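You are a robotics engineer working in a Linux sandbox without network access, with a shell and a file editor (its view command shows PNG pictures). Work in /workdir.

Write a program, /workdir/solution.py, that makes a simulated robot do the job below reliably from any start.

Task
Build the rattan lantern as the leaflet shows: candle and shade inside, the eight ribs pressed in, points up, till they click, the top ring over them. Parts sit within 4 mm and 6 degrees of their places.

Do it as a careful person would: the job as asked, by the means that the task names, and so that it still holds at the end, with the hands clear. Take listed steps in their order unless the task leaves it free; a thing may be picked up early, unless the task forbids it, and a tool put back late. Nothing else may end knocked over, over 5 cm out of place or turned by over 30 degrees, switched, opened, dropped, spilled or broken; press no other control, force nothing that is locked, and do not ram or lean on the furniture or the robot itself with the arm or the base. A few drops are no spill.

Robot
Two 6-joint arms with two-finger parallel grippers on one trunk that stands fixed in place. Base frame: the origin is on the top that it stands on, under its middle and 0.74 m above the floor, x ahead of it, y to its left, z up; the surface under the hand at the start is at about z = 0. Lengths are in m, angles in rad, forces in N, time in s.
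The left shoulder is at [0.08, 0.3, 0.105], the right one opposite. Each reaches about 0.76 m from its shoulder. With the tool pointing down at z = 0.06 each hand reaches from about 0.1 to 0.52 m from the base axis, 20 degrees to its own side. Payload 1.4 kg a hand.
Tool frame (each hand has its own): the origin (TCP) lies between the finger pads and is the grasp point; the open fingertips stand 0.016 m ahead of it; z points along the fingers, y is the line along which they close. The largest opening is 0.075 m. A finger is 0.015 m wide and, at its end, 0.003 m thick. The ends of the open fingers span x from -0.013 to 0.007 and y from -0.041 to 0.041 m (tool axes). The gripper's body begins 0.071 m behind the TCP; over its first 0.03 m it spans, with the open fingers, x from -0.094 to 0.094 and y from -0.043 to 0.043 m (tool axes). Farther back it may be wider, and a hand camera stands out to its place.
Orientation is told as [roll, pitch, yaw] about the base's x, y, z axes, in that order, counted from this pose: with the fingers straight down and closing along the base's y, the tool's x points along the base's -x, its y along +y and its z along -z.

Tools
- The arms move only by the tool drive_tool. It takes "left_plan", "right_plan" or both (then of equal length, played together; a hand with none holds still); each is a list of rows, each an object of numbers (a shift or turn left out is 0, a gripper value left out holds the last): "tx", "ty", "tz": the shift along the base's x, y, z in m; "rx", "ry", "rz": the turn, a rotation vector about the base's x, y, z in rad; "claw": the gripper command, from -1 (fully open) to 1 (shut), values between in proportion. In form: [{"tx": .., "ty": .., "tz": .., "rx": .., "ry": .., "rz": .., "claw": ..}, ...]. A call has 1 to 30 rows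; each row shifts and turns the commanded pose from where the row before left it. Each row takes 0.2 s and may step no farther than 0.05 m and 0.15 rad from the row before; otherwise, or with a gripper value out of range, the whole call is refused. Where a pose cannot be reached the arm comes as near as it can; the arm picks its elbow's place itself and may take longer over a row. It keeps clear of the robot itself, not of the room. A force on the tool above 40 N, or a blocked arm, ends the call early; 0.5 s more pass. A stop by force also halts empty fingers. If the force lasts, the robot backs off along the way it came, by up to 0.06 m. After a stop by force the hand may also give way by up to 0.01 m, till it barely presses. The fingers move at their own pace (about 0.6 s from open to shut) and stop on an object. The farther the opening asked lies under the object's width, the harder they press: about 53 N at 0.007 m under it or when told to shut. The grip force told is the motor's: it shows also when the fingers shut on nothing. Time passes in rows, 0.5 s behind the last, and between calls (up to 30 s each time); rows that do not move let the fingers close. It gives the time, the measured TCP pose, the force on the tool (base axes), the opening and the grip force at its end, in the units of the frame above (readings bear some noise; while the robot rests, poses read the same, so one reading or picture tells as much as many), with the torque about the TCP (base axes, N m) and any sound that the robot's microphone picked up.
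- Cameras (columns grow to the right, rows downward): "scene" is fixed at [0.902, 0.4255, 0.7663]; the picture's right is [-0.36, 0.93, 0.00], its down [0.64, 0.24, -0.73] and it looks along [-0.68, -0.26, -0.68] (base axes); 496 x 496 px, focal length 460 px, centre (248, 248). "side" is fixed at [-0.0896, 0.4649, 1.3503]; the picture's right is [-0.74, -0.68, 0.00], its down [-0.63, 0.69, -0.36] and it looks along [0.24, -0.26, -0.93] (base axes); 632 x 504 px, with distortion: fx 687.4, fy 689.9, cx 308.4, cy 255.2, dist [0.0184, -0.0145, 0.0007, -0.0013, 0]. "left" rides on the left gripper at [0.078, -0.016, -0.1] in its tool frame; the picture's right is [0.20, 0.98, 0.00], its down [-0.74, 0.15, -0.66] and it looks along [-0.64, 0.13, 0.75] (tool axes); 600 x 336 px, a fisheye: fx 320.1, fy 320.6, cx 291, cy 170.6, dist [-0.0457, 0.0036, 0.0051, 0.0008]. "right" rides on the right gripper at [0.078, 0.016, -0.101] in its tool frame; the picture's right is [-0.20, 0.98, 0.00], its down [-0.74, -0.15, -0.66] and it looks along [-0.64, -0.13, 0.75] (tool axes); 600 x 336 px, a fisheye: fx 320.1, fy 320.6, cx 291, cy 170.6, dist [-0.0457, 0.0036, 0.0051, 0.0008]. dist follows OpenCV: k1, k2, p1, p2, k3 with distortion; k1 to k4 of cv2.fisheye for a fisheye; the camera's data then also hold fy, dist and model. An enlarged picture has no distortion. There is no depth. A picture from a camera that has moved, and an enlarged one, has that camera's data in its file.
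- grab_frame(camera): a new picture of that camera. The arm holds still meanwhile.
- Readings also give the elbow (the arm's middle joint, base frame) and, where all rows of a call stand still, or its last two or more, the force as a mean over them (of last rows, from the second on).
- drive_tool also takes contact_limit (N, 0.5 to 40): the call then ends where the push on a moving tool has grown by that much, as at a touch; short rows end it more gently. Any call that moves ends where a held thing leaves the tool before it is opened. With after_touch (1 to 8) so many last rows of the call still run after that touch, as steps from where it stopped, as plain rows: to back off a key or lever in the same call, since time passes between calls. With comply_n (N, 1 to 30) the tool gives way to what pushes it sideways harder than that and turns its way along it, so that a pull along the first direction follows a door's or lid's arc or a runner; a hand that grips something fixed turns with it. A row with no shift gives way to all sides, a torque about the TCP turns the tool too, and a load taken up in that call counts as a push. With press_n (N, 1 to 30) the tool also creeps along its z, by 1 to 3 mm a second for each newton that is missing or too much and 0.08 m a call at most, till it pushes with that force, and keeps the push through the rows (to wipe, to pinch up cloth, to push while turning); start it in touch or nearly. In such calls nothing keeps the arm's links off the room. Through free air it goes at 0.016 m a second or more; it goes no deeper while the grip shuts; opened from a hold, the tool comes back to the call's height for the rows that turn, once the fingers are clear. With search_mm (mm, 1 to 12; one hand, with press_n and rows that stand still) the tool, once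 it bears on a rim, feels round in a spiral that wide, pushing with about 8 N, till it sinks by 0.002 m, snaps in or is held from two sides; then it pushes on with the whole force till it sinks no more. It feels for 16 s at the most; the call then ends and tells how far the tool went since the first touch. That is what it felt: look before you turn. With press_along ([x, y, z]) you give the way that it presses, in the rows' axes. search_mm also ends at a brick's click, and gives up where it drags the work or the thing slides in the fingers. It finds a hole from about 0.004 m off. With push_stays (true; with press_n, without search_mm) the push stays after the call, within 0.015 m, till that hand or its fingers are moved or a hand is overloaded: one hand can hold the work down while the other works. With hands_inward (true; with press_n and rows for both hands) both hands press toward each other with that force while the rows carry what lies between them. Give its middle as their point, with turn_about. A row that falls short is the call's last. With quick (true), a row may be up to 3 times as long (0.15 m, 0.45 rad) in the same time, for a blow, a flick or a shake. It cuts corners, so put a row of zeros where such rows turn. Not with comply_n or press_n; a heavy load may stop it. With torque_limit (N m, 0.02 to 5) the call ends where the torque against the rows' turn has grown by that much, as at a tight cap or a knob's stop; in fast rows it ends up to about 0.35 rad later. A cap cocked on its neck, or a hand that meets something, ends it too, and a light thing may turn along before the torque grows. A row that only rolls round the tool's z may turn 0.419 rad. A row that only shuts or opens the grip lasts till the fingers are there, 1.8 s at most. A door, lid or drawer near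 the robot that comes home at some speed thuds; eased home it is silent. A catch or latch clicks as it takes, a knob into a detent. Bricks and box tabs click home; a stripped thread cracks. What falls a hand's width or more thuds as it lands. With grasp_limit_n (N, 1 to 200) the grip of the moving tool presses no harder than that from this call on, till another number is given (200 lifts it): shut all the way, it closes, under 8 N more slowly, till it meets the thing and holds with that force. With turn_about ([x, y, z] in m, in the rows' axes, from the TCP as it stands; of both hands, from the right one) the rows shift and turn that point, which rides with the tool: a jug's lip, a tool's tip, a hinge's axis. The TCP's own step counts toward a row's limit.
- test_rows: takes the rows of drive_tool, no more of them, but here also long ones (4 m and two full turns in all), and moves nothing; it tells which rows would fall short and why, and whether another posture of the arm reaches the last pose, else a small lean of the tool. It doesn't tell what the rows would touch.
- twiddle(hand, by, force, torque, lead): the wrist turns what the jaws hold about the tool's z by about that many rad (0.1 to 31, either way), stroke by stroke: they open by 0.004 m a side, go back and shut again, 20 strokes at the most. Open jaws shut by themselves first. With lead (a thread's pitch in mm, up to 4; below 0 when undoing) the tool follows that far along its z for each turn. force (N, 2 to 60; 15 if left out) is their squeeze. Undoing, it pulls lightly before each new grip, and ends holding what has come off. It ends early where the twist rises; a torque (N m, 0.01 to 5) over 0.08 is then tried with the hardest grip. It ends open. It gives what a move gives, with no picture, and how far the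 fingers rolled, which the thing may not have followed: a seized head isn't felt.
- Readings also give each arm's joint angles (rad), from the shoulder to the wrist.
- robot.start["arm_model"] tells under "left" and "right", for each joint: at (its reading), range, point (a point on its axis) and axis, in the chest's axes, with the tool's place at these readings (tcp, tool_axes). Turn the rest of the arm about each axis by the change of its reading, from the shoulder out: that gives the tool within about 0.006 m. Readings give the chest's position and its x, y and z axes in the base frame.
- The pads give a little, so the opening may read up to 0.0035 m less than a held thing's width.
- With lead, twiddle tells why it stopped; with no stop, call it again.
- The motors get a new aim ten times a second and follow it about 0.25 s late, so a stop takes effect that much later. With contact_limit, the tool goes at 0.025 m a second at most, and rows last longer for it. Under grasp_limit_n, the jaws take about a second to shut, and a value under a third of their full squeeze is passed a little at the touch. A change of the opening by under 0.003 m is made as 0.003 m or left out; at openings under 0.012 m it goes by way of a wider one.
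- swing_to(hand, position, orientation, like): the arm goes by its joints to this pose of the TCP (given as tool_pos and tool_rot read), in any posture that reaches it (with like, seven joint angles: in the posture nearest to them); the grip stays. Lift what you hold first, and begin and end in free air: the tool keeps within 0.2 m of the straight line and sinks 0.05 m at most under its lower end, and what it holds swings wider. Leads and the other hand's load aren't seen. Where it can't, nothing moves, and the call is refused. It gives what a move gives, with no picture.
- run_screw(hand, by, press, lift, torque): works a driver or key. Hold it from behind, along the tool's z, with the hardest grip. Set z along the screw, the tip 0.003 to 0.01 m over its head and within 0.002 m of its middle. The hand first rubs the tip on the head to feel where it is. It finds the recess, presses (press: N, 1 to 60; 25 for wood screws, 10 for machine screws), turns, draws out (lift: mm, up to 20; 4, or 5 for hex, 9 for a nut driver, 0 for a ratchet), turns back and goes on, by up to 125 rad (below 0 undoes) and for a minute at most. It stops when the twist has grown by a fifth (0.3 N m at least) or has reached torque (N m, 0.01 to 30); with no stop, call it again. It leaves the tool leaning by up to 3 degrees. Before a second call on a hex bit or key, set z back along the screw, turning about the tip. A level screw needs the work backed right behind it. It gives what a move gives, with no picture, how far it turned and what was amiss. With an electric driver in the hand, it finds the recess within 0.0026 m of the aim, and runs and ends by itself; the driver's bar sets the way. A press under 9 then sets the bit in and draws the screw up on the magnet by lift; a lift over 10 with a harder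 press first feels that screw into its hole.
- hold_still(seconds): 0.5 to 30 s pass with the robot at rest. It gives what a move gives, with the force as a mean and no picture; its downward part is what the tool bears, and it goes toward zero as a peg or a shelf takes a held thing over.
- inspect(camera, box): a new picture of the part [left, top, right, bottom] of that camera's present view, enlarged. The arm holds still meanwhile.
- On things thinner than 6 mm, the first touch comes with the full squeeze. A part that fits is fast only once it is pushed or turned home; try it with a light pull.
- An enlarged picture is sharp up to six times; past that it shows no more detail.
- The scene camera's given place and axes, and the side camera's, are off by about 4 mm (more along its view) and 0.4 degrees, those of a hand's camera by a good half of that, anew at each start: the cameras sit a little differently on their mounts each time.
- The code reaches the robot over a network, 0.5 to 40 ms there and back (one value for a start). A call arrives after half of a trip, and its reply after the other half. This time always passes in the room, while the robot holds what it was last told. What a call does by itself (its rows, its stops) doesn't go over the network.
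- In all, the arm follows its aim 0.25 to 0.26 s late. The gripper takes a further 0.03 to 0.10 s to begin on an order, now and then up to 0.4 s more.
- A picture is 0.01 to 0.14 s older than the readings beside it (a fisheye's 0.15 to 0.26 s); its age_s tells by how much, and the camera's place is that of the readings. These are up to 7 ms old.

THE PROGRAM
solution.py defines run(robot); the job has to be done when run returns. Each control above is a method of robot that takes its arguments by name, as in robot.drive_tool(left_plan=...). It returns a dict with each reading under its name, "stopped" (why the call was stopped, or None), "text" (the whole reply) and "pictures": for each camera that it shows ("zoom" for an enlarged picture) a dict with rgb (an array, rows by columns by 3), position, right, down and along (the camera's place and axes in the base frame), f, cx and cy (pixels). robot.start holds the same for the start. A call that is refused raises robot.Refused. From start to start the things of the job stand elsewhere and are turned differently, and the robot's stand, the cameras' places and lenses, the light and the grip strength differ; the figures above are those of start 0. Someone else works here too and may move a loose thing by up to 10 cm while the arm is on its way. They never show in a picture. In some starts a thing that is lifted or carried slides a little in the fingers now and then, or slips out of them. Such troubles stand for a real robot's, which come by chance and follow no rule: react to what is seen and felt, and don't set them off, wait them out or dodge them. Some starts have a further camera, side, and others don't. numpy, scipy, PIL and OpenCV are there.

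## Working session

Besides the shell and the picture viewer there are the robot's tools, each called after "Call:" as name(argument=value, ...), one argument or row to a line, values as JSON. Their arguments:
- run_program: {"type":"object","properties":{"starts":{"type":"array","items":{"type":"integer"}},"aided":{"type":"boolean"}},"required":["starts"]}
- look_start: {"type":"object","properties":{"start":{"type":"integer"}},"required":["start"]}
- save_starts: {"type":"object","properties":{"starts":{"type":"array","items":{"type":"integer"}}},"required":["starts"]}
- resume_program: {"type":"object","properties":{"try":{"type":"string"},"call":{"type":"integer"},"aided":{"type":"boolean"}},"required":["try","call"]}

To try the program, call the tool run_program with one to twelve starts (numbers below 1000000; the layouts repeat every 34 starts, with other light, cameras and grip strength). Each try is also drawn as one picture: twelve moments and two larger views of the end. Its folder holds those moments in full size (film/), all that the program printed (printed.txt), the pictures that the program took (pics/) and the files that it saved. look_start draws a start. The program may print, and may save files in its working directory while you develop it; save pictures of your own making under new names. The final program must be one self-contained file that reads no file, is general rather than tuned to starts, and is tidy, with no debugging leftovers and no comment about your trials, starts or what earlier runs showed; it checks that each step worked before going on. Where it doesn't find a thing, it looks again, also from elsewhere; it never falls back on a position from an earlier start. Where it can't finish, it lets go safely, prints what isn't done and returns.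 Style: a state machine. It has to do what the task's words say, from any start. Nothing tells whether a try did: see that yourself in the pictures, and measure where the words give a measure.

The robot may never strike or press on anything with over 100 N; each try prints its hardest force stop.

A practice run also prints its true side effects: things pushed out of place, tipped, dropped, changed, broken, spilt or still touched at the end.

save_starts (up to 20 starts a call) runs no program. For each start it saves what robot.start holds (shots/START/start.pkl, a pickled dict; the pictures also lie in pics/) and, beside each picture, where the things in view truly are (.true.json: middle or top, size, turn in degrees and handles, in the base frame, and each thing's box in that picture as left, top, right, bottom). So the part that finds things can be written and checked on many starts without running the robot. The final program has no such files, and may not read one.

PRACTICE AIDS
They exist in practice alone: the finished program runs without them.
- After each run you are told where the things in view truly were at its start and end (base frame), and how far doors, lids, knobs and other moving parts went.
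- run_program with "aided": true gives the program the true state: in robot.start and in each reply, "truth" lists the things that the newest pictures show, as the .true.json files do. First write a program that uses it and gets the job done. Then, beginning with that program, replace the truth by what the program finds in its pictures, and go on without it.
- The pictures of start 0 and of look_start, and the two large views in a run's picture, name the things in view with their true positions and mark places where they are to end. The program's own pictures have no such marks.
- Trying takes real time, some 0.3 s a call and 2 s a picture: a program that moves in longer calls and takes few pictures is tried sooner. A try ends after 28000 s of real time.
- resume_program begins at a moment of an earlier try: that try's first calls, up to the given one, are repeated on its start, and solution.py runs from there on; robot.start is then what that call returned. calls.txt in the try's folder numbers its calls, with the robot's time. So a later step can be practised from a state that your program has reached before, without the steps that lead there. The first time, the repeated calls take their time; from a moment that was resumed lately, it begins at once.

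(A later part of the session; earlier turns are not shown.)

```bash
cd /workdir && cat src/b_xfind.py src/c_arm.py
```

```text
# ---------------------------------------------------------------- finding parts

STANDING, FALLEN = (0, 0.08), (np.pi / 2, 0.3)


def board_tint(views, board):
    """The colour of these points of the board, as the views of one camera show it."""
    tints = []
    for view in views:
        uv = view.project(board)
        tints.append(sample(view.tint, uv)[view.lens.inside(uv) & (sample(view.clear, uv) > 0.5)])
    tints = np.vstack(tints)
    return np.median(tints if len(tints) > 20 else views[0].tint.reshape(-1, 3), axis=0)


def base_places(view):
    """Where on the board the view shows a dark red collar on a light disc, the likeliest first."""
    step = 0.002
    x, y = np.mgrid[0.05:0.65:step, -0.7:0.7:step]
    uv = view.project(np.dstack([x, y, 0 * x + BOARD + BASE_HEIGHT + COLLAR_HEIGHT / 2]))
    reach = int(BASE_RADIUS / step) - 4
    r = step * norm(np.mgrid[-reach:reach + 1, -reach:reach + 1], axis=0)
    disc = np.float32(r < reach * step)
    collar = disc * ((r > COLLAR_INNER) & (r < COLLAR_OUTER))
    pattern = collar / collar.sum() - (disc - collar) / (disc - collar).sum()
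    score = np.full(x.shape, np.inf)
    for channel, sign in (RED, 1), (LIGHT, -1):
        image = sign * sample(view.log @ CHANNELS[channel], uv) * view.lens.inside(uv)
        contrast, mean, square = (cv2.filter2D(values, -1, kernel) for values, kernel in (
            (image, pattern), (image, disc / disc.sum()), (image ** 2, disc / disc.sum())))
        score = np.minimum(score, contrast / np.sqrt(np.abs(square - mean ** 2) + 0.01))
    peaks = (score == cv2.dilate(score, np.ones((31, 31)))) & (score > 0.6)
    return np.c_[x[peaks], y[peaks], 0 * x[peaks] + BOARD][np.argsort(-score[peaks])]


def spaced(places, merits, spacing):
    """The best entry of each box of this size, the best first."""
    order = np.argsort(-merits)
    first = np.unique(np.floor(places[order] / spacing) @ [1, 1e3, 1e6], return_index=True)[1]
    return order[np.sort(first)]


class Volume:
    """The space over the table in cells, each telling how much like a kind the views show it.

    Where a view shows one of the known solids, it tells nothing.
    """

    CELL, CORNER, SIZE = 0.004, np.array([-0.02, -0.736, 0.0]), np.array([176, 368, 48])

    def __init__(self, views, kind, board, known):
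        total, count = np.zeros((2, *self.SIZE[::-1]), np.float32)
        y, x = np.mgrid[2:self.SIZE[1]:4, 2:self.SIZE[0]:4]
        usual = {name: board_tint([view for view in views if view.name == name], board)
                 for name in {view.name for view in views}}
        low, high = np.float32(kind.tint).T
        for view in views:
            tint = view.tint - usual[view.name]
            inside = np.minimum(tint - low, high - tint) / [0.06, 0.06, 0.3]
            likeness = np.clip(inside + 0.5, 0, 1).prod(-1)
            clear = view.clear * view.free_of(known, 5)
            image = np.float32(np.dstack([likeness * clear, clear]))
            image /= 1 + (view.blur_at(board.mean(0)) / 0.006) ** 4
            for level in range(self.SIZE[2]):
                coarse = self.CORNER + self.CELL * np.dstack([x, y, 0 * x + level + 0.5])
                uv = cv2.resize(np.float32(view.project(coarse)), None, fx=4, fy=4)
                seen = cv2.remap(image, uv, None, cv2.INTER_LINEAR)
                total[level] += seen[..., 0]
                count[level] += seen[..., 1]
        self.kind, self.cells = kind, np.pad((total / (count + 0.5)).T ** 2, 1)
        self.random = np.random.default_rng(len(views))
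        self.reach = np.array([kind.radius, kind.radius, kind.height / 2]) + 0.012
        points = self.random.uniform(-self.reach, self.reach, (8000, 3))
        heights = points[:, 2] + kind.height / 2
        depth = kind.bulk(Pose(-kind.height / 2 * UP)).distance(points)
        banded = (heights > kind.band[0]) & (heights < kind.band[1])
        self.body = points[(depth < -0.0015) & ~banded][:90]
        self.halo = np.vstack([points[(depth > 0.005) & (depth < 0.012)][:80],
                               points[(depth < -0.0015) & banded][:6],
                               np.outer([-1, -0.96, 0.96, 1], self.reach * UP)])

    def at(self, points):
        index = np.clip(((points - self.CORNER) / self.CELL + 1).astype(int), 0, self.SIZE + 1)
        return self.cells[index[..., 0], index[..., 1], index[..., 2]]

    def merit(self, centred, tilt):
        """How well a body fills likely cells, stands out, and rests as such things do."""
        body, halo = centred.at(self.body), centred.at(self.halo)
        low, top = body[..., 2].min(-1), body[..., 2].max(-1, keepdims=True)
        filled, around = (np.average(self.at(points), -1, np.maximum(
            1 - np.abs(points[..., 2] - top) / self.kind.lit, 0.03)) for points in (body, halo))
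        return (filled - around - 10 * np.abs(low - np.clip(low, 0, 0.045))
                - 2 * np.maximum(low - BOARD - 0.004, 0) - 0.02 * np.abs(centred.tilt - tilt[0]) / tilt[1])

    def candidates(self, taken, tilt):
        """Merits and poses outside the taken solids, the best first; tilt is a mean and a scatter."""
        random, count = self.random, 30000
        cells = np.argwhere(self.cells > 0.1)
        places = self.CORNER + self.CELL * (cells - 0.5)
        weights = np.float64(self.cells[tuple(cells.T)]) ** 2
        for solid in taken:
            weights *= solid.distance(places) > 0.004
        if weights.sum() == 0:
            return []
        axes = about(heading(random.uniform(0, 2 * np.pi, count)), random.normal(*tilt, count))
        poses = Pose(random.choice(places, count, p=weights / weights.sum()), axes)
        poses = poses @ Pose(-random.choice(self.body, count))
        freedom = np.r_[[1] * 3, [1 / self.reach.max()] * 3]
        for kept, step, rounds in (1500, 0.005, 12), (300, 0.003, 25), (80, 0.002, 30):
            merits = np.concatenate([self.merit(poses[k:k + 1500], tilt)
                                     for k in range(0, len(poses.p), 1500)])
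            best = spaced(poses.p, merits, 4 * step)[:kept]
            p, R, merits = poses.p[best], poses.R[best], merits[best]
            for _ in range(rounds):
                jitter = random.normal(0, step, (len(p), 6)) * freedom
                jitter[:, :3] += random.normal(0, 2 * step, (len(p), 1)) * R[..., 2]
                tried = Pose(p, R).nudged(jitter * random.random((len(p), 1)))
                scores = self.merit(tried, tilt)
                better = scores > merits
                p[better], R[better], merits[better] = tried.p[better], tried.R[better], scores[better]
            poses = Pose(p, R)
        found, taken = [], list(taken)
        for k in np.argsort(-merits)[:np.count_nonzero(merits > 0.04)]:
            body, axis = poses[k].at(self.body), poses[k].z * np.sign(poses[k].z[2])
            if all(np.mean(solid.distance(body) < 0.004) < 0.4 for solid in taken):
                pose = Pose(poses[k].p - self.kind.height / 2 * axis, swing(UP, axis))
                found.append((merits[k], pose))
                taken.append(self.kind.bulk(pose))
        return found


# ---------------------------------------------------------------- arm model

class Linkage:
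    """An arm's plain geometry, for many poses at once: a turntable, three hinges in a plane,
    a wrist that swings out of that plane, and a roll."""

    STRAIGHT = np.array([0, 0, 0, 0, np.pi / 2, 0])

    def __init__(self, chain):
        tool, P, A = chain.walk(self.STRAIGHT)
        self.limits = chain.limits
        self.signs = np.sign(A[range(6), [2, 1, 1, 1, 0, 2]])
        self.foot = P[0] * [1, 1, 0]
        wrist = np.array([P[5, 0], P[5, 1], P[4, 2]])
        self.tool = Pose(tool.p - wrist)
        links = np.diff([self.foot, P[1], P[2], P[3], wrist], axis=0)
        self.links = links[:, 2] + 1j * links[:, 0]

    def forward(self, q):
        """The hand's pose, and the places of shoulder, elbow, forearm's end and wrist."""
        a = (q - self.STRAIGHT) * self.signs
        pitch = np.cumsum(a[..., :4] * [0, 1, 1, 1], -1)
        plane = np.cumsum(self.links * np.exp(1j * pitch), -1)[..., None]
        joints = self.foot + plane.real * UP + plane.imag * heading(a[..., :1])
        R = (about(UP, a[..., 0]) @ about(LEFT, pitch[..., 3]) @ about(AHEAD, a[..., 4])
             @ about(UP, a[..., 5]))
        return Pose(joints[..., 3, :], R) @ self.tool, joints

    def inverse(self, hand):
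        """The angles for a hand's pose, and the room that is left to the joints' ends."""
        wrist = (hand @ self.tool.inverse).p - self.foot
        azimuth = bearing(wrist)
        R = about(-UP, azimuth) @ hand.R
        pitch = np.arctan2(R[..., 0, 2], R[..., 2, 2])
        post, upper, fore, last = self.links
        span = wrist[..., 2] + 1j * norm(wrist[..., :2], axis=-1) - post - last * np.exp(1j * pitch)
        cosine = (abs(span) ** 2 - abs(upper) ** 2 - abs(fore) ** 2) / (2 * abs(upper * fore))
        bend = np.arccos(np.clip(cosine, -1, 1))
        elbow = bend - np.angle(fore / upper)
        shoulder = np.angle(span / (upper + fore * np.exp(1j * elbow)))
        a = [azimuth, shoulder, elbow, wrap(pitch - shoulder - elbow),
             -np.arcsin(np.clip(R[..., 1, 2], -1, 1)), np.arctan2(R[..., 1, 0], R[..., 1, 1])]
        q = self.STRAIGHT + np.stack(a, -1) * self.signs
        room = np.minimum(q - self.limits[:, 0], self.limits[:, 1] - q).min(-1)
        return q, np.minimum(room, bend - 0.35)


class Chain:
    """One arm's kinematics: as the motors read it, and as the pictures show it to be.

    The errors are, per joint, a small shift and turn of its axis, a zero offset, a gain
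    and a sag under gravity, and last the shift and turn of the camera on its mount.
    """

    MASSES = (1.3, 1.0, 0.4, 0.9)
    STIFFNESS = np.array([340, 340, 480, 14, 14, 14])
    SPREAD = np.r_[[0.012, 0.012, 0.008], [0.007] * 3, ([0.0015] * 3 + [0.005] * 3) * 5,
                   [0.02, 0.02, 0.02, 0.04, 0.04, 0.04], [0.008] * 6,
                   [0.0, 0.002, 0.002, 0.005, 0.005, 0.005], [0.002] * 3, [0.005] * 3]
    PLAY = np.array([0.0004] * 3 + [0.0015] * 3)

    def __init__(self, start, side):
        model, chest = start["arm_model"][side], np.array(start["chest position"])
        self.used = [i for i, (low, high) in enumerate(model["range"]) if high > low]
        self.rest = np.array(model["at"])[self.used]
        self.limits = np.array(model["range"])[self.used]
        self.points = np.array(model["point"])[self.used] + chest
        self.axes = unit(np.array(model["axis"])[self.used])
        self.tool = Pose(model["tcp"] + chest, squared_up(np.transpose(model["tool_axes"])))
        self.given_mount = self.tool.inverse @ camera_pose(start["pictures"][side])
        self.errors = np.zeros(len(self.SPREAD))
        self.doubt = np.diag(self.SPREAD ** 2)
        self.sightings = []

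    def walk(self, q, shifts=None):
        """Tool pose, joint points and joint axes at these angles."""
        R, t = np.eye(3), np.zeros(3)
        points, axes = np.empty((6, 3)), np.empty((6, 3))
        for i in range(6):
            point = self.points[i]
            if shifts is not None:
                bent = R @ turn(shifts[i, 3:])
                t, R = t + R @ (point + shifts[i, :3]) - bent @ point, bent
            points[i], axes[i] = R @ point + t, R @ self.axes[i]
            R = R @ turn(self.axes[i] * (q[i] - self.rest[i]))
            t = points[i] - R @ point
        return Pose(t, R) @ self.tool, points, axes

    def read(self, q):
        return self.walk(q)[0]

    def yielding(self, q):
        """How far the joints give way for each newton with which the hand pushes down."""
        hand, P, A = self.walk(q)
        return np.cross(A, hand.p - P)[:, 2] / self.STIFFNESS

    def gravity(self, q):
        tool, P, A = self.walk(q)
        middles = np.array([(P[1] + P[2]) / 2, (P[2] + P[3]) / 2, P[4], tool.p - 0.12 * tool.z])
        weights = 9.81 * np.array(self.MASSES) * (np.arange(6)[:, None] <= [1, 2, 3, 5])
        lever = ((middles[None] - P[:, None]) * weights[..., None]).sum(1)
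        return A[:, 1] * lever[:, 0] - A[:, 0] * lever[:, 1]

    def bent(self, q):
        e = self.errors
        return self.walk(q + e[36:42] + e[42:48] * (q - self.rest) + e[48:54] * self.gravity(q),
                         e[:36].reshape(6, 6))

    def hand(self, q):
        return self.bent(q)[0]

    @property
    def mount(self):
        return self.given_mount.nudged(self.errors[54:])

    def camera(self, q):
        """The camera's pose, and how its shift and turn depend on the errors."""
        hand, P, A = self.bent(q)
        eye = hand @ self.mount
        J = np.zeros((6, len(self.errors)))
        for i in range(6):
            link = self.link_axes(q, i)
            J[:3, 6 * i:6 * i + 3] = J[3:, 6 * i + 3:6 * i + 6] = link
            J[:3, 6 * i + 3:6 * i + 6] = -skew(eye.p - P[i]) @ link
        J[:, 36:42] = np.vstack([np.cross(A, eye.p - P).T, A.T])
        J[:, 42:48] = J[:, 36:42] * (q - self.rest)
        J[:, 48:54] = J[:, 36:42] * self.gravity(q)
        J[:3, 54:57] = J[3:, 57:60] = hand.R
        return eye, J

    def link_axes(self, q, joint):
        R = np.eye(3)
        for i in range(joint):
            R = R @ turn(self.axes[i] * (q[i] - self.rest[i]))
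        return R

    def camera_doubt(self, q):
        eye, J = self.camera(q)
        return eye, J @ self.doubt @ J.T + np.diag(self.PLAY ** 2)

    def learn(self, q, eye, firmness):
        """Take in that at angles q the camera was seen at this pose, with this information."""
        play = np.diag(self.PLAY ** 2)
        self.sightings.append((q, eye, firmness @ np.linalg.inv(np.eye(6) + play @ firmness)))
        self.fit_errors()

    def fit_errors(self):
        s = self.SPREAD
        for _ in range(2):
            H, b = np.eye(len(s)), np.zeros(len(s))
            for angles, seen, weight in self.sightings:
                expected, J = self.camera(angles)
                H += (J * s).T @ weight @ (J * s)
                b += (J * s).T @ weight @ (expected.gap(seen) + J @ self.errors)
            inverse = np.linalg.inv(H)
            self.errors = s * (inverse @ b)
        self.doubt = inverse * np.outer(s, s)

    def pull_on(self, landmark):
        """How firmly the sightings hold the landmark that they rest on, and whither they pull it."""
        firmness = pull = coupling = 0
        for angles, seen, weight in self.sightings:
            expected, J = self.camera(angles)
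            lever = carrier(landmark.p, seen.p)
            firmness += lever.T @ weight @ lever
            pull += lever.T @ weight @ seen.gap(expected)
            coupling += J.T @ weight @ lever
        return firmness - coupling.T @ self.doubt @ coupling, pull

    def follow(self, motion):
        """Move the sightings along with their landmark."""
        self.sightings = [(angles, motion @ seen, weight) for angles, seen, weight in self.sightings]
        self.fit_errors()

    def solve(self, goal, q, true=True, margin=0.0):
        """Angles near q that bring the hand to the goal, or None."""
        scale = np.array([1, 1, 1, 0.25, 0.25, 0.25])
        low, high = self.limits[:, 0] + margin, self.limits[:, 1] - margin
        for _ in range(25):
            hand, P, A = self.bent(q) if true else self.walk(q)
            miss = hand.gap(goal) * scale
            if np.abs(miss).max() < 1e-5:
                return q
            J = np.vstack([np.cross(A, hand.p - P).T, A.T]) * scale[:, None]
            step = np.linalg.solve(J.T @ J + 2e-5 * np.eye(6), J.T @ miss)
            moved = np.clip(q + step * min(1, 0.6 / np.abs(step).max()), low, high)
            if np.abs(moved - q).max() < 1e-5:
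                break
            q = moved
        return None
```

```bash
cd /workdir && cat src/d_rig.py
```

```text
# ---------------------------------------------------------------- driving and looking

OPEN_WIDTH = 0.075
ROW_KEYS = ("tx", "ty", "tz", "rx", "ry", "rz")
NO_LOAD = np.zeros((0, 4))

# Balls that fill a finger (x, z, radius) and the rest of the hand (x, y, z, radius), in mm.
FINGER = np.array([(-2, 14, 2), (5, 14, 2), (-10, 4, 2.5), (-2, 4, 2.5), (5, 4, 2.5),
                   (-20, -7, 3), (-8, -7, 3), (4, -7, 3), (-31, -19, 4), (-19, -19, 4),
                   (-8, -19, 4), (3, -19, 4), (-43, -34, 7), (-28, -34, 7), (-13, -34, 7),
                   (1, -34, 7), (-60, -54, 12), (-32, -54, 12), (-4, -54, 12), (-85, -63, 12)]) / 1e3
PALM = np.array([(x, y, -80, 14) for x in (-82, -56, -30, -5) for y in (-31, 0, 31)]
                + [(-44, 0, z, 32) for z in (-110, -145, -180)] + [(-82, 0, -100, 18)]) / 1e3
LINK_RADII = [0.058] + [0.046] * 8


class Trouble(Exception):
    """A step did not go as planned; the text tells what was seen or felt."""


@dataclass
class Wish:
    """A view that is wanted: of the needed points, from about this distance and elevation (degrees).

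    It should show the welcome points too, come from another side than the eyes in unlike,
    and have none of the twins behind the points.
    """
    needed: np.ndarray
    distance: float
    elevation: float
    unlike: tuple = ()
    welcome: tuple = ()
    twins: tuple = ()


class Arm:
    """Poses here are true ones; only aim and reading are in the motors' terms."""

    def __init__(self, rig, side):
        self.rig, self.side = rig, side
        self.chain = Chain(rig.robot.start, side)
        self.linkage = Linkage(self.chain)
        self.foot = self.linkage.foot
        self.column = Drum(Pose(self.foot), 0.06, 0, 0.25)
        self.plinth = Block(Pose(self.foot), [-0.052, -0.118, 0], [0.052, 0.118, 0.064])
        stalk = np.linspace([-0.015, 0, -0.125], self.chain.mount.at([0, 0, -0.011]), 8)
        self.palm = np.vstack([PALM, np.c_[stalk, [0.006] * 7 + [0.02]]])
        self.load, self.lag = NO_LOAD, np.zeros(6)
        self.note(rig.robot.start)
        self.aim = self.reading

    def note(self, reply):
        side = self.side
        self.reading = Pose(reply[side + "_tool_pos"], from_rpy(reply[side + "_tool_rot"]))
        self.width = reply[side + "_grip_width"]
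        q = np.array(reply[side + "_joint angles"])[self.chain.used]
        exact = self.chain.solve(self.reading, q, true=False, margin=-0.05)
        self.q = q if exact is None else exact

    @property
    def hand(self):
        return self.chain.hand(self.q)

    @property
    def other(self):
        return self.rig.arms["left" if self.side == "right" else "right"]

    def hand_balls(self, width=None):
        """The hand as balls (x, y, z, radius) in its own frame."""
        x, z, r = FINGER.T
        y = (self.width if width is None else width) / 2 + r
        return np.vstack([np.c_[x, y, z, r], np.c_[x, -y, z, r], self.palm])

    def balls(self, hands, width=None, load=NO_LOAD):
        """The arm with its hand and a load as centres and radii, for each of these hand poses."""
        joints = self.linkage.forward(self.linkage.inverse(hands)[0])[1]
        shoulder, elbow, knuckle, wrist = np.moveaxis(joints, -2, 0)
        motor = wrist + 0.066 * unit(np.cross(wrist - knuckle, np.cross(UP, wrist - self.foot)))
        links = [*np.linspace(elbow, knuckle, 6), *np.linspace(shoulder, elbow, 5)[2:4], motor]
        own = np.vstack([self.hand_balls(width), load])
        return (np.concatenate([np.stack(links, -2), hands.at(own[:, :3])], -2),
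                np.r_[LINK_RADII, own[:, 3]])

    def solid(self, hand=None, load=NO_LOAD):
        return Balls(*self.balls(hand or self.hand, load=load))

    def gaps(self, hands, solids, width=None, load=NO_LOAD):
        """For each hand pose, the balls' centres and their gaps to the solids and the arms' feet."""
        centres, radii = self.balls(hands, width, load)
        gaps = nearest([*solids, self.other.column, self.other.plinth], centres)
        hand = np.s_[..., len(LINK_RADII):]
        gaps[hand] = np.minimum(gaps, nearest([self.column, self.plinth], centres))[hand]
        return centres, gaps - radii

    def clearance(self, hands, solids, width=None, load=NO_LOAD):
        return self.gaps(hands, solids, width, load)[1].min(-1)

    def angles_for(self, hand):
        q = self.chain.solve(hand, self.linkage.inverse(hand)[0])
        if q is None:
            raise Trouble(f"a pose is out of the {self.side} arm's reach")
        return q

    def send(self, aims, opening=None, **options):
        """Command these read poses, one a row, and give the last reply."""
        rows = []
        for aim in aims:
            rows.append(dict(zip(ROW_KEYS, map(float, self.aim.gap(aim)))))
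            self.aim = aim
        if opening is not None:
            rows[0]["claw"] = float(np.clip(1 - 2 * opening / OPEN_WIDTH, -1, 1))
        for first in range(0, len(rows), 30):
            reply = self.rig.call("drive_tool", **{self.side + "_plan": rows[first:first + 30]}, **options)
            if reply["stopped"] or "out of reach" in reply["text"]:
                self.aim = self.reading
                raise Trouble(f"the {self.side} arm stopped: {reply['stopped'] or 'out of reach'}")
        return reply

    def grip(self, opening):
        self.send([self.aim], opening)

    def move(self, *goals, step=0.02, touching=False):
        """Go in straight lines through these poses; in free air, learn how far the joints lag."""
        aims = [self.aim]
        for goal in goals:
            start, q = aims[-1], self.angles_for(goal)
            gap = start.gap(self.chain.read(q + self.lag))
            count = int(max(norm(gap[:3]) / step, norm(gap[3:]) / min(0.12, 6 * step))) + 1
            aims += [start.nudged(gap * k / count) for k in range(1, count + 1)]
        reply = self.send(aims[1:])
        if not touching:
            self.lag = np.clip(self.lag + 0.7 * (q - self.q), -0.04, 0.04)
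        return reply

    def press(self, goal, forces, done):
        """Push straight down toward the goal, harder step by step till done() holds, and ease off."""
        bias = self.lag
        for k, force in enumerate(forces):
            if done():
                break
            q = self.angles_for(goal.shifted(UP * min(0, self.hand.p[2] - goal.p[2])))
            if k > 0:
                bias = bias + 0.7 * (q - self.q)
            aim = self.chain.read(q + bias - force * self.chain.yielding(self.q))
            self.send([self.aim.nudged(self.aim.gap(aim) / 2), aim])
        self.move(goal.shifted(UP * (self.hand.p[2] - goal.p[2])), step=0.01, touching=True)

    def touch_down(self):
        """Lower the hand till it or its load meets something."""
        with suppress(Trouble):
            self.send([self.aim.shifted(-depth * UP) for depth in np.arange(1, 31) * 0.01], contact_limit=8)

    def rise(self, height=0.24):
        """Lift the hand over the things on the table, leaning and shifting it as its reach needs."""
        hand = self.hand
        if hand.p[2] < height - 0.02:
            out = heading(bearing(hand.p - self.foot))
            lean, back, short = grid(rad(np.arange(-21, 60, 7)), np.arange(-2, 5) * 0.03, np.arange(4) / 4)
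            steps = np.hstack([np.outer((1 - short) * (height - hand.p[2]), UP) - np.outer(back, out),
                               np.outer(lean, np.cross(out, UP))])
            rooms = [self.linkage.inverse(hand.nudged(share * steps))[1] for share in (0.5, 1)]
            shortfall = np.maximum([[0.1], [0.2]] - np.array(rooms), 0).sum(0)
            with suppress(Trouble):
                self.move(hand.nudged(steps[np.argmin(abs(lean) + 8 * abs(back) + 8 * short + 30 * shortfall)]))

    def route(self, goal, solids):
        """Joint angles between which the arm can sweep freely to the goal, or None."""
        solids = solids + [self.other.solid(load=self.other.load)]
        ends = self.linkage.inverse(self.hand)[0], self.linkage.inverse(goal)[0]
        low, high = self.linkage.limits.T + [[0.1], [-0.1]]
        places, room = self.gaps(self.linkage.forward(np.array(ends))[0], solids, load=self.load)

        def free(angles):
            """Near an end, each ball may be as close to things as it is there."""
            centres, gaps = self.gaps(self.linkage.forward(angles)[0], solids, load=self.load)
            wanted = (room - 0.003 + 0.15 * norm(centres[:, None] - places, axis=-1)).min(1)
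            return (gaps > np.minimum(wanted, 0.022)).all(-1)

        def passable(a, b):
            way = np.linspace(a, b, int(np.abs(b - a).max() / 0.03) + 2)
            return free(way[2::5]).all() and free(way).all()

        if passable(*ends):
            return []
        random = self.rig.random
        for scatter in 0.15, 0.2, 0.3, 0.45:
            along = random.uniform(-0.1, 1.1, (200, 1))
            spread = scatter * np.minimum(0.3 + 3 * np.abs(along * (1 - along)), 1) * SWAY
            nodes = random.normal(ends[0] + along * (ends[1] - ends[0]), spread)
            nodes = nodes[((nodes > low) & (nodes < high)).all(1)]
            nodes = nodes[self.linkage.inverse(self.linkage.forward(nodes)[0])[1] > 0.1]
            nodes = np.vstack([ends, nodes[free(nodes)]])
            way = shortest_way(nodes, passable)
            if way is not None:
                return way
        return None

    def travel(self, goal, solids, opening=None):
        """Go to the goal round the solids and the other arm, and only there set the fingers'
        opening; tell whether there was a way."""
        vias = self.route(goal, solids)
        if vias is None:
            return False
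        aims, start, self.lag = [], self.q, np.zeros(6)
        for stop in [*(self.linkage.forward(via)[0] for via in vias), goal]:
            end = self.chain.solve(stop, self.linkage.inverse(stop)[0], margin=0.02)
            if end is None:
                return False
            hands = self.linkage.forward(np.linspace(start, end, 9))[0]
            gaps = np.array([hands[k].gap(hands[k + 1]) for k in range(8)]).reshape(8, 2, 3)
            count = int(8 * (norm(gaps, axis=-1) / [0.035, 0.12]).max()) + 1
            shares = np.r_[0.4, np.arange(1, count), count - 0.3, count] / count
            aims += [self.chain.read(start + (end - start) * share) for share in shares]
            start = end
        self.send(aims)
        if norm(self.hand.p - goal.p) > 0.025:
            self.aim = self.reading
            raise Trouble(f"the {self.side} arm did not arrive")
        if opening is not None and abs(opening - self.width) > 0.003:
            self.grip(opening)
        return True

    def vantages(self, wish, screens):
        """Hand poses for the wished view past the screens, the best first, and how much each misses."""
        random, count = self.rig.random, 12000
        needed, distance, elevation = wish.needed, wish.distance, rad(wish.elevation)
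        points, middle = np.vstack([needed, *wish.welcome]), np.mean(needed, axis=0)
        lens, mount = self.rig.lenses[self.side], self.chain.mount
        far = distance * np.exp(random.normal(0, 0.22, count))
        high = np.clip(random.normal(elevation, 0.28, count), 0.15, 1.55)
        around, spin = random.uniform(-np.pi, np.pi, (2, count))
        out = np.cos(high)[:, None] * heading(around) + np.sin(high)[:, None] * UP
        rays = lens.ray(random.uniform([0.15, 0.12], [0.85, 0.45], (count, 2)) * lens.size)
        eyes = Pose(middle + far[:, None] * out, about(out, spin) @ swing(rays, -out))
        hands = eyes @ mount.inverse
        angles, room = self.linkage.inverse(hands)
        cost = (2 * np.log(far / distance) ** 2 + (high - elevation) ** 2
                + 0.05 * np.abs(angles - self.q).sum(-1) + 0.05 * (angles[:, 4] - np.pi / 2) ** 2)
        for eye in wish.unlike:
            cost += np.maximum(out @ unit(eye - middle), 0) ** 4
        keep = np.flatnonzero(room > 0.12)
        keep = keep[np.argsort(cost[keep])[:1200]]
        hands, eyes, cost = hands[keep], eyes[keep], cost[keep]
        local, own = hands.inverse.at(points), self.hand_balls(0)
        seen = (lens.inside(lens.project(mount.local(local)), 15)
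                & ~Balls(own[:, :3], own[:, 3]).hides(local, mount.p)
                & ~hidden_by(screens, points, eyes.p[:, None])
                & ~hidden_by(wish.twins, 3 * points - 2 * eyes.p[:, None], eyes.p[:, None]))
        missed = 1 - seen[:, :len(needed)].mean(1)
        order = np.argsort(cost + 4 * missed + 1.5 * (1 - seen.mean(1)))
        return hands[order], missed[order]

    def go_to_any(self, hands, solids, margin, opening=None):
        """Travel to the first of these poses that is free and has a way; tell whether one had."""
        crowd, tried = solids + [self.other.solid(load=self.other.load)], 0
        for first in range(0, len(hands.p), 60):
            some = hands[first:first + 60]
            for k in np.flatnonzero(self.clearance(some, crowd) > margin):
                if self.travel(some[k], solids, opening):
                    return True
                tried += 1
                if tried == 3:
                    return False
        return False

    def rests(self):
        """Poses in which the arm is drawn back and up, the outward ones first."""
        azimuth, reach = grid(rad(np.array([30, 50, 10, 70, -10, -30, -50])), [0.22, 0.3])
        azimuth = azimuth * np.sign(self.foot[1])
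        return Pose(self.foot + reach[:, None] * heading(azimuth) + 0.28 * UP, tool_axes(azimuth, rad(38)))


SWAY = np.array([0.7, 1, 1, 1, 0.5, 0.5])


def shortest_way(nodes, passable):
    """The nodes on a short way from the first to the second, testing only the steps it needs."""
    lengths = norm((nodes[:, None] - nodes) / SWAY, axis=-1)
    costs, sure = lengths + lengths ** 2 / 3 + 0.3, set()
    for _ in range(90):
        before, way = dijkstra(costs, indices=1, return_predecessors=True)[1], [0]
        while way[-1] > 1 or len(way) == 1:
            way.append(before[way[-1]])
        if way[-1] != 1:
            return None
        for a, b in zip(way, way[1:]):
            if (a, b) not in sure and not passable(nodes[a], nodes[b]):
                costs[a, b] = costs[b, a] = np.inf
                break
            sure.add((a, b))
        else:
            return list(nodes[way[1:-1]])
    return None


class Rig:
    """The robot with its two arms and its cameras."""

    def __init__(self, robot):
        self.robot, self.random, self.clicks = robot, np.random.default_rng(0), 0
        self.arms = {side: Arm(self, side) for side in ("left", "right")}
        pictures = robot.start["pictures"]
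        self.lenses = {name: Lens(picture) for name, picture in pictures.items()}
        self.fixed = {name: (camera_pose(picture), spread_of(0.005, 0.005, 0.007, 0.007))
                      for name, picture in pictures.items() if name not in self.arms}

    def call(self, control, **arguments):
        """Use a control, note the readings, and keep count of the push fits that are heard to be home."""
        reply = getattr(self.robot, control)(**arguments)
        for arm in self.arms.values():
            if arm.side + "_tool_pos" in reply:
                arm.note(reply)
        heard = reply.get("heard") or ""
        self.clicks += heard.count("snap") - heard.count("pop")
        return reply

    def eye(self, name):
        if name in self.fixed:
            return self.fixed[name]
        arm = self.arms[name]
        return arm.chain.camera_doubt(arm.q)

    def solids(self):
        return [solid for arm in self.arms.values() for solid in (arm.solid(), arm.column)]

    def sees(self, name, points, screens):
        """The share of these points that the camera has in plain sight."""
        eye, lens = self.eye(name)[0], self.lenses[name]
        return np.mean(lens.inside(lens.project(eye.local(points)))
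                       & ~hidden_by(self.solids() + screens, points, eye.p))

    def view(self, name, picture):
        angles = self.arms[name].q if name in self.arms else None
        return View(name, picture, *self.eye(name), angles, self.solids())

    def frame(self, name):
        return self.view(name, self.call("grab_frame", camera=name)["pictures"][name])

    def zoom(self, name, points, margin=0.01):
        """An enlarged view of the space round these points."""
        eye, lens = self.eye(name)[0], self.lenses[name]
        cloud = np.reshape(points, (-1, 1, 3)) + margin * np.vstack([np.eye(3), -np.eye(3)])
        uv = np.clip(lens.project(eye.local(cloud.reshape(-1, 3))), 0, lens.size)
        low, high = uv.min(0), uv.max(0)
        side = np.minimum(max((high - low).max(), lens.size.max() / 6), lens.size)
        low = np.clip((low + high - side) / 2, 0, lens.size - side)
        box = [int(v) for v in (*low, *(low + side))]
        return self.view(name, self.call("inspect", camera=name, box=box)["pictures"]["zoom"])

    def learn(self, fit):
        """Better a camera's pose from a fit of its one view to something that is known."""
        view = fit.views[0]
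        eye, firmness = fit.sighting()
        if view.name in self.arms:
            self.arms[view.name].chain.learn(view.angles, eye, firmness)
        else:
            pose, doubt = self.fixed[view.name]
            doubt = np.linalg.inv(np.linalg.inv(doubt) + firmness)
            self.fixed[view.name] = pose.nudged(doubt @ firmness @ pose.gap(eye)), doubt
```

```bash
cd /workdir && cat src/e_plan.py
```

```text
# ---------------------------------------------------------------- what is where, and how to move it

@dataclass(eq=False)
class Part:
    kind: Kind
    pose: Pose
    doubt: np.ndarray = None

    def solid(self, margin=0.0):
        return self.kind.solid(self.pose, margin)

    @property
    def middle(self):
        return self.kind.middle(self.pose)


@dataclass
class Method:
    """How a kind is handled.

    grips are hand poses in the part's frame; each may be spun round the part's axis. Their costs
    count for seating the part, and are infinite for those that only serve to move it elsewhere.
    The part rests at the height seat over the base's underside and meets its guide at mouth over
    that. It comes there by the stops (outward, upward), lined up at the last to within slack, and
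    is lowered by the stages, which are heights over its seat. It may end so proud of it.
    """
    grips: Pose
    costs: np.ndarray
    spins: int
    width: float
    opening: float
    seat: float
    mouth: float
    stops: tuple
    slack: float
    stages: tuple = (0.009, -0.003)
    proud: float = 0.0025


def grips_round(lean, short, height):
    """Grips across a round body, leaning from its axis, with the TCP so far short of the axis."""
    return Pose(np.outer(height, UP) - np.outer(short * np.sign(lean), AHEAD), tool_axes(0, rad(lean)))


def candle_method():
    lean, short, height = np.array(
        [(a, 0, 0.036) for a in range(-60, 76, 15)]
        + [(side * a, 0.008, h) for side in (-1, 1) for a in (65, 90, 115) for h in (0.014, 0.029, 0.044)]).T
    return Method(grips_round(lean, short, height), np.where(short, np.inf, 0.5 * (rad(lean) - 0.3) ** 2),
                  spins=36, width=2 * CANDLE_RADIUS, opening=0.066, seat=BASE_HEIGHT, mouth=0.0075,
                  stops=((0, 0.03), (0, 0.012)), slack=0.001)


def shade_method():
    lean, side, over = grid(rad(np.array([0, 10, 20, 30, 40, 50, 60, 68])), [-1, 1], [0, np.pi])
    height = SHADE_HEIGHT / 2 - np.where(lean < 1, 0.008, 0.003)
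    grips = Pose(np.outer(side, SHADE_RIM * LEFT) + np.outer(height, UP), tool_axes(0, lean))
    return Method(Pose(SHADE_HEIGHT / 2 * UP, about(AHEAD, over)) @ grips,
                  np.where(over, np.inf, 3 * (lean - 0.45) ** 2),
                  spins=24, width=2 * SHADE_WIRE + 0.001, opening=0.042, seat=BASE_HEIGHT, mouth=0.0075,
                  stops=((0, FLAME_TOP + 0.018), (0, 0.025), (0, 0.013)), slack=0.0015)


def rib_method():
    """A rib that lies can only be taken with the fingers' very ends."""
    neck = RIB_LENGTH - 0.013
    lean, short, height = np.array(
        [(a, 0.003, neck) for a in range(10, 70, 7)] + [(a, 0.011, neck) for a in (55, 65, 80)]
        + [(side * a, 0.011, h) for side in (-1, 1) for a in (65, 90, 115) for h in (0.02, 0.07, 0.12)]).T
    return Method(grips_round(lean, short, height),
                  np.where(height == neck, (rad(lean) - 0.7) ** 2 + 100 * short, np.inf),
                  spins=36, width=0.012, opening=0.032, seat=BASE_HEIGHT - HOLE_DEPTH, mouth=HOLE_DEPTH,
                  stops=((0.022, HOLE_DEPTH + 0.025), (0, HOLE_DEPTH + 0.004)), slack=0.001,
                  stages=(HOLE_DEPTH + 0.0015, 0.005), proud=0.001)


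def ring_method():
    lean, side, spin = grid(rad(np.arange(10, 51, 10)), [-1, 1], rad(np.array([0, 15, 30])))
    tips = 0.016 * np.cos(lean) + 0.007 * np.sin(lean)
    places = np.outer(side, (RING_RADIUS + RING_BORE) / 2 * LEFT) + np.outer(tips + 0.002, UP)
    stand_out = RIB_LENGTH - HOLE_DEPTH - SHADE_HEIGHT
    return Method(Pose(np.zeros(3), about(UP, spin)) @ Pose(places, tool_axes(0, lean)),
                  2 * (lean - 0.35) ** 2,
                  spins=8, width=RING_RADIUS - RING_BORE, opening=0.058, seat=BASE_HEIGHT + SHADE_HEIGHT,
                  mouth=stand_out, stops=((0, stand_out + 0.02), (0, stand_out + 0.005)), slack=0.0012,
                  stages=(0.031, 0.025, 0.019, 0.013, 0.007, 0.0005))


METHODS = {CANDLE: candle_method(), SHADE: shade_method(), RIB: rib_method(), RING: ring_method()}
TABLE = Block(Pose(np.zeros(3)), [-1, -2, -1], [2, 2, BOARD])
POST = Drum(Pose(np.zeros(3)), 0.055, 0, 0.5)
UNSEEN = Block(Pose(np.zeros(3)), [0.13, -2, -1], [2, 2, 0.165])


class World:
    """The base, the parts that are built in, those that lie about, and what stands round them.

    tried lists the hand poses with which a part was to be taken; a second try had better differ.
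    """

    def __init__(self, base):
        self.base, self.built, self.loose, self.racks, self.tried = base, [], [], [], []
        self.open_seats = [Part(kind, base @ Pose(place + method.seat * UP))
                           for kind, method in METHODS.items()
                           for place in (HOLES if kind is RIB else np.zeros((1, 3)))]
        self.board = base.p + np.c_[tuple(grid(np.linspace(-0.1, 0.14, 12), np.linspace(-0.38, 0.38, 30), [0]))]
        # The arms keep out of the space behind the board, where the leaflet stands, and beside it.
        self.bounds = [POST, Block(Pose(base.p + 0.165 * AHEAD, about(LEFT, 0.28)), [0, -0.45, 0], [0.4, 0.45, 0.28]),
                       Block(Pose(base.p), [0.03, 0.46, -1], [1, 1, 0.14]),
                       Block(Pose(base.p), [0.03, -1, -1], [1, -0.46, 0.14])]

    def screens(self, but=None, margin=0.0):
        """The solids that can hide something."""
        parts = [Part(BASE, self.base)] + self.built + self.loose
        return [part.solid(margin) for part in parts if part is not but] + self.racks

    def obstacles(self, but=None):
        flames = [Drum(part.pose, 0.006, 0, FLAME_TOP) for part in self.built + self.loose
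                  if part.kind is CANDLE and part is not but]
        collar = Drum(self.base, COLLAR_OUTER, 0, BASE_HEIGHT + 0.008)
        return self.screens(but) + flames + [collar] + self.bounds

    def twins(self, kind, but=None):
        return [part.solid(0.002) for part in self.built + self.loose if part.kind is kind and part is not but]

    def missing(self, kind):
        return sum(seat.kind is kind for seat in self.open_seats) - sum(part.kind is kind for part in self.loose)

    def racks_under(self, parts):
        """Ribs that stand on the board stand in a rack, which runs on to the next of them."""
        feet = np.array([part.pose.p * [1, 1, 0] for part in parts if part.kind is RIB and part.pose.tilt < 0.3
                         and norm(part.pose.p - self.base.p) > BASE_RADIUS])
        rows = [sorted(feet - foot, key=norm)[:2][-1] for foot in feet]
        return [Block(Pose(foot, about(UP, bearing(row))), [-0.03, -0.016, 0], [0.03, 0.016, 0.035])
                for foot, row in zip(feet, rows)]

    def note_racks(self):
        self.racks += [new for new in self.racks_under(self.loose)
                       if all(norm(rack.pose.p - new.pose.p) > 0.02 for rack in self.racks)]

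    def shape(self, pose, eye):
        """The outline of the lantern as far as it is built, for a base at this pose."""
        edges = base_shape(pose, eye)
        for part in self.built:
            if part.kind is RIB:
                edges += rib_waist(pose @ self.base.inverse @ part.pose, eye)
        return edges

    def stops(self, seat):
        """The shifts from a seat to the stops on the way to it."""
        out = unit((seat.pose.p - self.base.p) * [1, 1, 0])
        return [outward * out + upward * UP for outward, upward in METHODS[seat.kind].stops]

    def wish_for(self, seat, unlike=()):
        """The view that is needed to line a part up with its seat, with the base for reference."""
        kind, low = seat.kind, METHODS[seat.kind].mouth + 0.002
        points = kind.rims(seat.pose, (low, low + (0.045 if kind is RIB else kind.height)))
        base = self.base.at(1.15 * HOLES + (BASE_HEIGHT + 0.001) * UP)
        return Wish(points, 0.25 + kind.radius, 45, unlike, base, self.twins(kind))

    def free_places(self, part, random):
        """Poses in which this part could rest on the board, clear of everything else."""
        kind, count = part.kind, 2500
        places = self.base.p + random.uniform([-0.08, -0.3, 0], [0.1, 0.34, 0], (count, 3))
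        lying = random.random(count) < max(0.9 * (part.pose.tilt > 1), {RIB: 1, CANDLE: 0.3}.get(kind, 0))
        axes = about(heading(random.uniform(-np.pi, np.pi, count)), lying * np.pi / 2)
        middles = places + np.outer(np.where(lying, kind.radius, kind.height / 2), UP)
        poses = Pose(middles, axes) @ Pose(-kind.height / 2 * UP)
        balls = kind.balls(Pose(np.zeros(3)))
        gaps = nearest(self.obstacles(part), poses.at(balls[:, :3])) - balls[:, 3]
        return [poses[k] for k in np.flatnonzero(gaps.min(-1) > 0.025)[:60]]


@dataclass
class Plan:
    """Take the part with this grip, lift it so far, and bring it to the goal by these shifts."""
    cost: float
    arm: Arm
    part: Part
    grip: Pose
    lift: float
    goal: Pose = None
    stops: list = None
    seat: Part = None


APPROACH, NEAR = Pose([0, 0, -0.075]), Pose([0, 0, -0.03])
LIFTS = (0.12, 0.08, 0.05)
ASIDE = [0.05 * UP]


def spun(part, pose, grips):
    """Each grip spun round the part's axis; for a pose that lies, counted from straight above."""
    count = METHODS[part.kind].spins
    angles = bearing(pose.R[2]) * (pose.tilt > 1) + np.arange(count) * 2 * np.pi / count
    return Pose(np.zeros(3), about(UP, angles)) @ grips[:, None]


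def lifted(pose, hands, height):
    """A standing part is drawn out along its axis."""
    return hands.shifted(height * (pose.z if pose.tilt < 0.35 else UP))


def strain(arm, passes, solids, width, floor):
    """How awkward it is for the arm to go through these arrays of hand poses; inf where it can't."""
    angles, room = zip(*map(arm.linkage.inverse, passes))
    room = np.min(room, axis=0)
    q, able = angles[0], room > 0.1
    cost = np.where(able, 0.08 / np.maximum(room, 0.1) + 0.6 * (q[..., 4] - np.pi / 2) ** 2 + 0.1 * q[..., 5] ** 2, np.inf)
    gap = np.full(cost.shape, 0.02)
    for hands in passes:
        if able.any():
            centres, radii = arm.balls(hands[able], width)
            height = centres[..., 2] - radii - floor
            fingers = np.s_[..., len(LINK_RADII):len(LINK_RADII) + 2 * len(FINGER)]
            height[fingers] += 0.0135
            gaps = np.minimum(arm.clearance(hands[able], solids, width), np.where(height.min(-1) > 0.012, 1, 0))
            gap[able] = np.minimum(gap[able], gaps)
            able &= gap > 0.001
    return np.where(able, cost + 3 * (1 - gap / 0.02) ** 2, np.inf)


def pickings(world, arm, part, grips):
    """For each grip, the cost, the spun grip and the lift of the best way to take the part."""
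    method, grips = METHODS[part.kind], spun(part, part.pose, grips)
    hands = part.pose @ grips
    floor = min(BOARD, part.kind.rims(part.pose)[:, 2].min())
    lift = np.select([arm.linkage.inverse(lifted(part.pose, hands, h))[1] > 0.15 for h in LIFTS], LIFTS, LIFTS[-1])
    passes = [hands, hands @ APPROACH, lifted(part.pose, hands, lift[..., None])]
    cost = strain(arm, passes, world.obstacles(part), method.opening, floor) + 4 * (LIFTS[0] - lift)
    for old in world.tried:
        cost += 2 * np.exp(-(norm(hands.p - old.p, axis=-1) / 0.02) ** 2
                           - (norm(hands.R - old.R, axis=(-2, -1)) / 0.5) ** 2)
    best = np.arange(len(cost)), cost.argmin(1)
    return cost[best], grips[best], lift[best]


def placings(world, arm, part, grips, goal, stops):
    """For each grip, the cost and the hand pose of the best way to put the part down at the goal."""
    method = METHODS[part.kind]
    hands = goal @ spun(part, goal, grips)
    passes = [hands, hands.shifted(stops[0]), hands.shifted(0.035 * UP)]
    cost = strain(arm, passes, world.obstacles(part), method.width + 0.012, BOARD)
    best = np.arange(len(cost)), cost.argmin(1)
    return cost[best], hands[best]


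def enters(part, seat):
    """Whether a part stands in the guide of this seat."""
    off = part.pose.p - seat.pose.p
    return norm(off[:2]) < 0.008 and off[2] < METHODS[part.kind].mouth and part.pose.tilt < 0.2


def blindness(world, arm, seat, hand, grips):
    """For each grip, a cost if neither the other arm's camera nor the arm's own could watch the seat."""
    wish, worker, watcher = world.wish_for(seat), arm.solid(hand), arm.other
    hands, missed = watcher.vantages(wish, world.screens() + [worker])
    free = watcher.clearance(hands[:360], world.obstacles() + [TABLE, worker], 0) > 0.035
    hidden = np.r_[missed[:360][free], [1] * 3][:3].mean()
    foot = (grips @ arm.chain.mount).inverse.p
    lens = arm.rig.lenses[arm.side]
    sheltered = hidden_by(world.screens(), wish.needed, (hand @ arm.chain.mount).p).mean()
    return 5 * hidden * np.where(lens.inside(lens.project(foot), 10), 0.3 + 0.7 * sheltered, 1)


def cheapest(plans):
    return min((plan for plan in plans if np.isfinite(plan.cost)), key=lambda plan: plan.cost, default=None)


class Planner:
    """Plans for one seat. The more chance, the more its plans differ from time to time."""

    def __init__(self, world, rig, parts, seat, chance):
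        self.world, self.rig, self.parts, self.seat, self.chance = world, rig, parts, seat, chance
        method = METHODS[seat.kind]
        fit = np.isfinite(method.costs)
        self.grips, self.stops, self.seatings = method.grips[fit], world.stops(seat), {}
        for arm in rig.arms.values():
            cost, hands = placings(world, arm, parts[0], self.grips, seat.pose, self.stops)
            if np.isfinite(cost).any():
                if seat.kind is RIB:
                    cost = cost + blindness(world, arm, seat, hands[cost.argmin()], self.grips)
                self.seatings[arm] = cost + method.costs[fit], hands

    def join(self, arm, part, taking, putting, *target):
        (first, grips, lifts), (second, hands) = taking, putting
        cost = first + second + self.chance * self.rig.random.random(len(first))
        k = cost.argmin()
        return Plan(cost[k], arm, part, grips[k], lifts[k], hands[k] @ grips[k].inverse, *target)

    def direct(self, parts):
        """The best way to bring one of these parts straight to the seat, or None."""
        return cheapest(self.join(arm, part, pickings(self.world, arm, part, self.grips), putting,
                                  self.stops, self.seat)
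                        for arm, putting in self.seatings.items() for part in parts)

    def indirect(self):
        """The best way to lay a part down elsewhere so that it can be seated from there, or None."""
        plans = []
        for part in self.parts[:2]:
            takings = {}
            for arm in self.rig.arms.values():
                cost, grips, lifts = pickings(self.world, arm, part, METHODS[part.kind].grips)
                best = np.argsort(cost)[:min(np.isfinite(cost).sum(), 8)]
                if len(best):
                    takings[arm] = cost[best], grips[best], lifts[best]
            for place in self.world.free_places(part, self.rig.random):
                first = cheapest(
                    self.join(arm, part, taking, placings(self.world, arm, part, taking[1], place, ASIDE), ASIDE)
                    for arm, taking in takings.items())
                if first is not None:
                    first.cost += self.prospect(part, place)
                    plans.append(first)
        return cheapest(plans)

    def prospect(self, part, place):
        """The cost of seating the part if it lay at this place."""
        pose, part.pose = part.pose, place
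        plan = self.direct([part])
        part.pose = pose
        return 20 if plan is None else plan.cost


def rank_seats(world, rig):
    """Put those of the ribs' seats first that would be much harder to fill with the others filled."""
    seats, ribs = ([one for one in some if one.kind is RIB] for some in (world.open_seats, world.loose))
    grips = METHODS[RIB].grips[np.isfinite(METHODS[RIB].costs)]
    supply = {arm: np.mean([min(pickings(world, arm, rib, grips)[0].min(), 5) for rib in ribs])
              for arm in rig.arms.values()}

    def effort(seat, filled):
        later = copy(world)
        later.built = world.built + [other for other in filled if other is not seat]
        seatings = Planner(later, rig, ribs, seat, 0).seatings
        return min([cost.min() + supply[arm] for arm, (cost, _) in seatings.items()] + [20])

    foot = min(supply, key=supply.get).foot
    world.open_seats[:len(seats)] = sorted(
        seats, key=lambda seat: effort(seat, []) - effort(seat, seats) - 3 * norm(seat.pose.p - foot))


def replan(world, rig, arm, part, grip, seat):
    """A way to put down a part that is held with this grip: at the seat, or with None anywhere free."""
    places, stops = (world.free_places(part, rig.random), ASIDE) if seat is None else ([seat.pose], world.stops(seat))
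    plans = []
    for place in places:
        cost, hands = placings(world, arm, part, grip[None], place, stops)
        plans.append(Plan(cost[0] + 2 * place.tilt, arm, part, grip, 0, hands[0] @ grip.inverse, stops, seat))
    return cheapest(plans)
```

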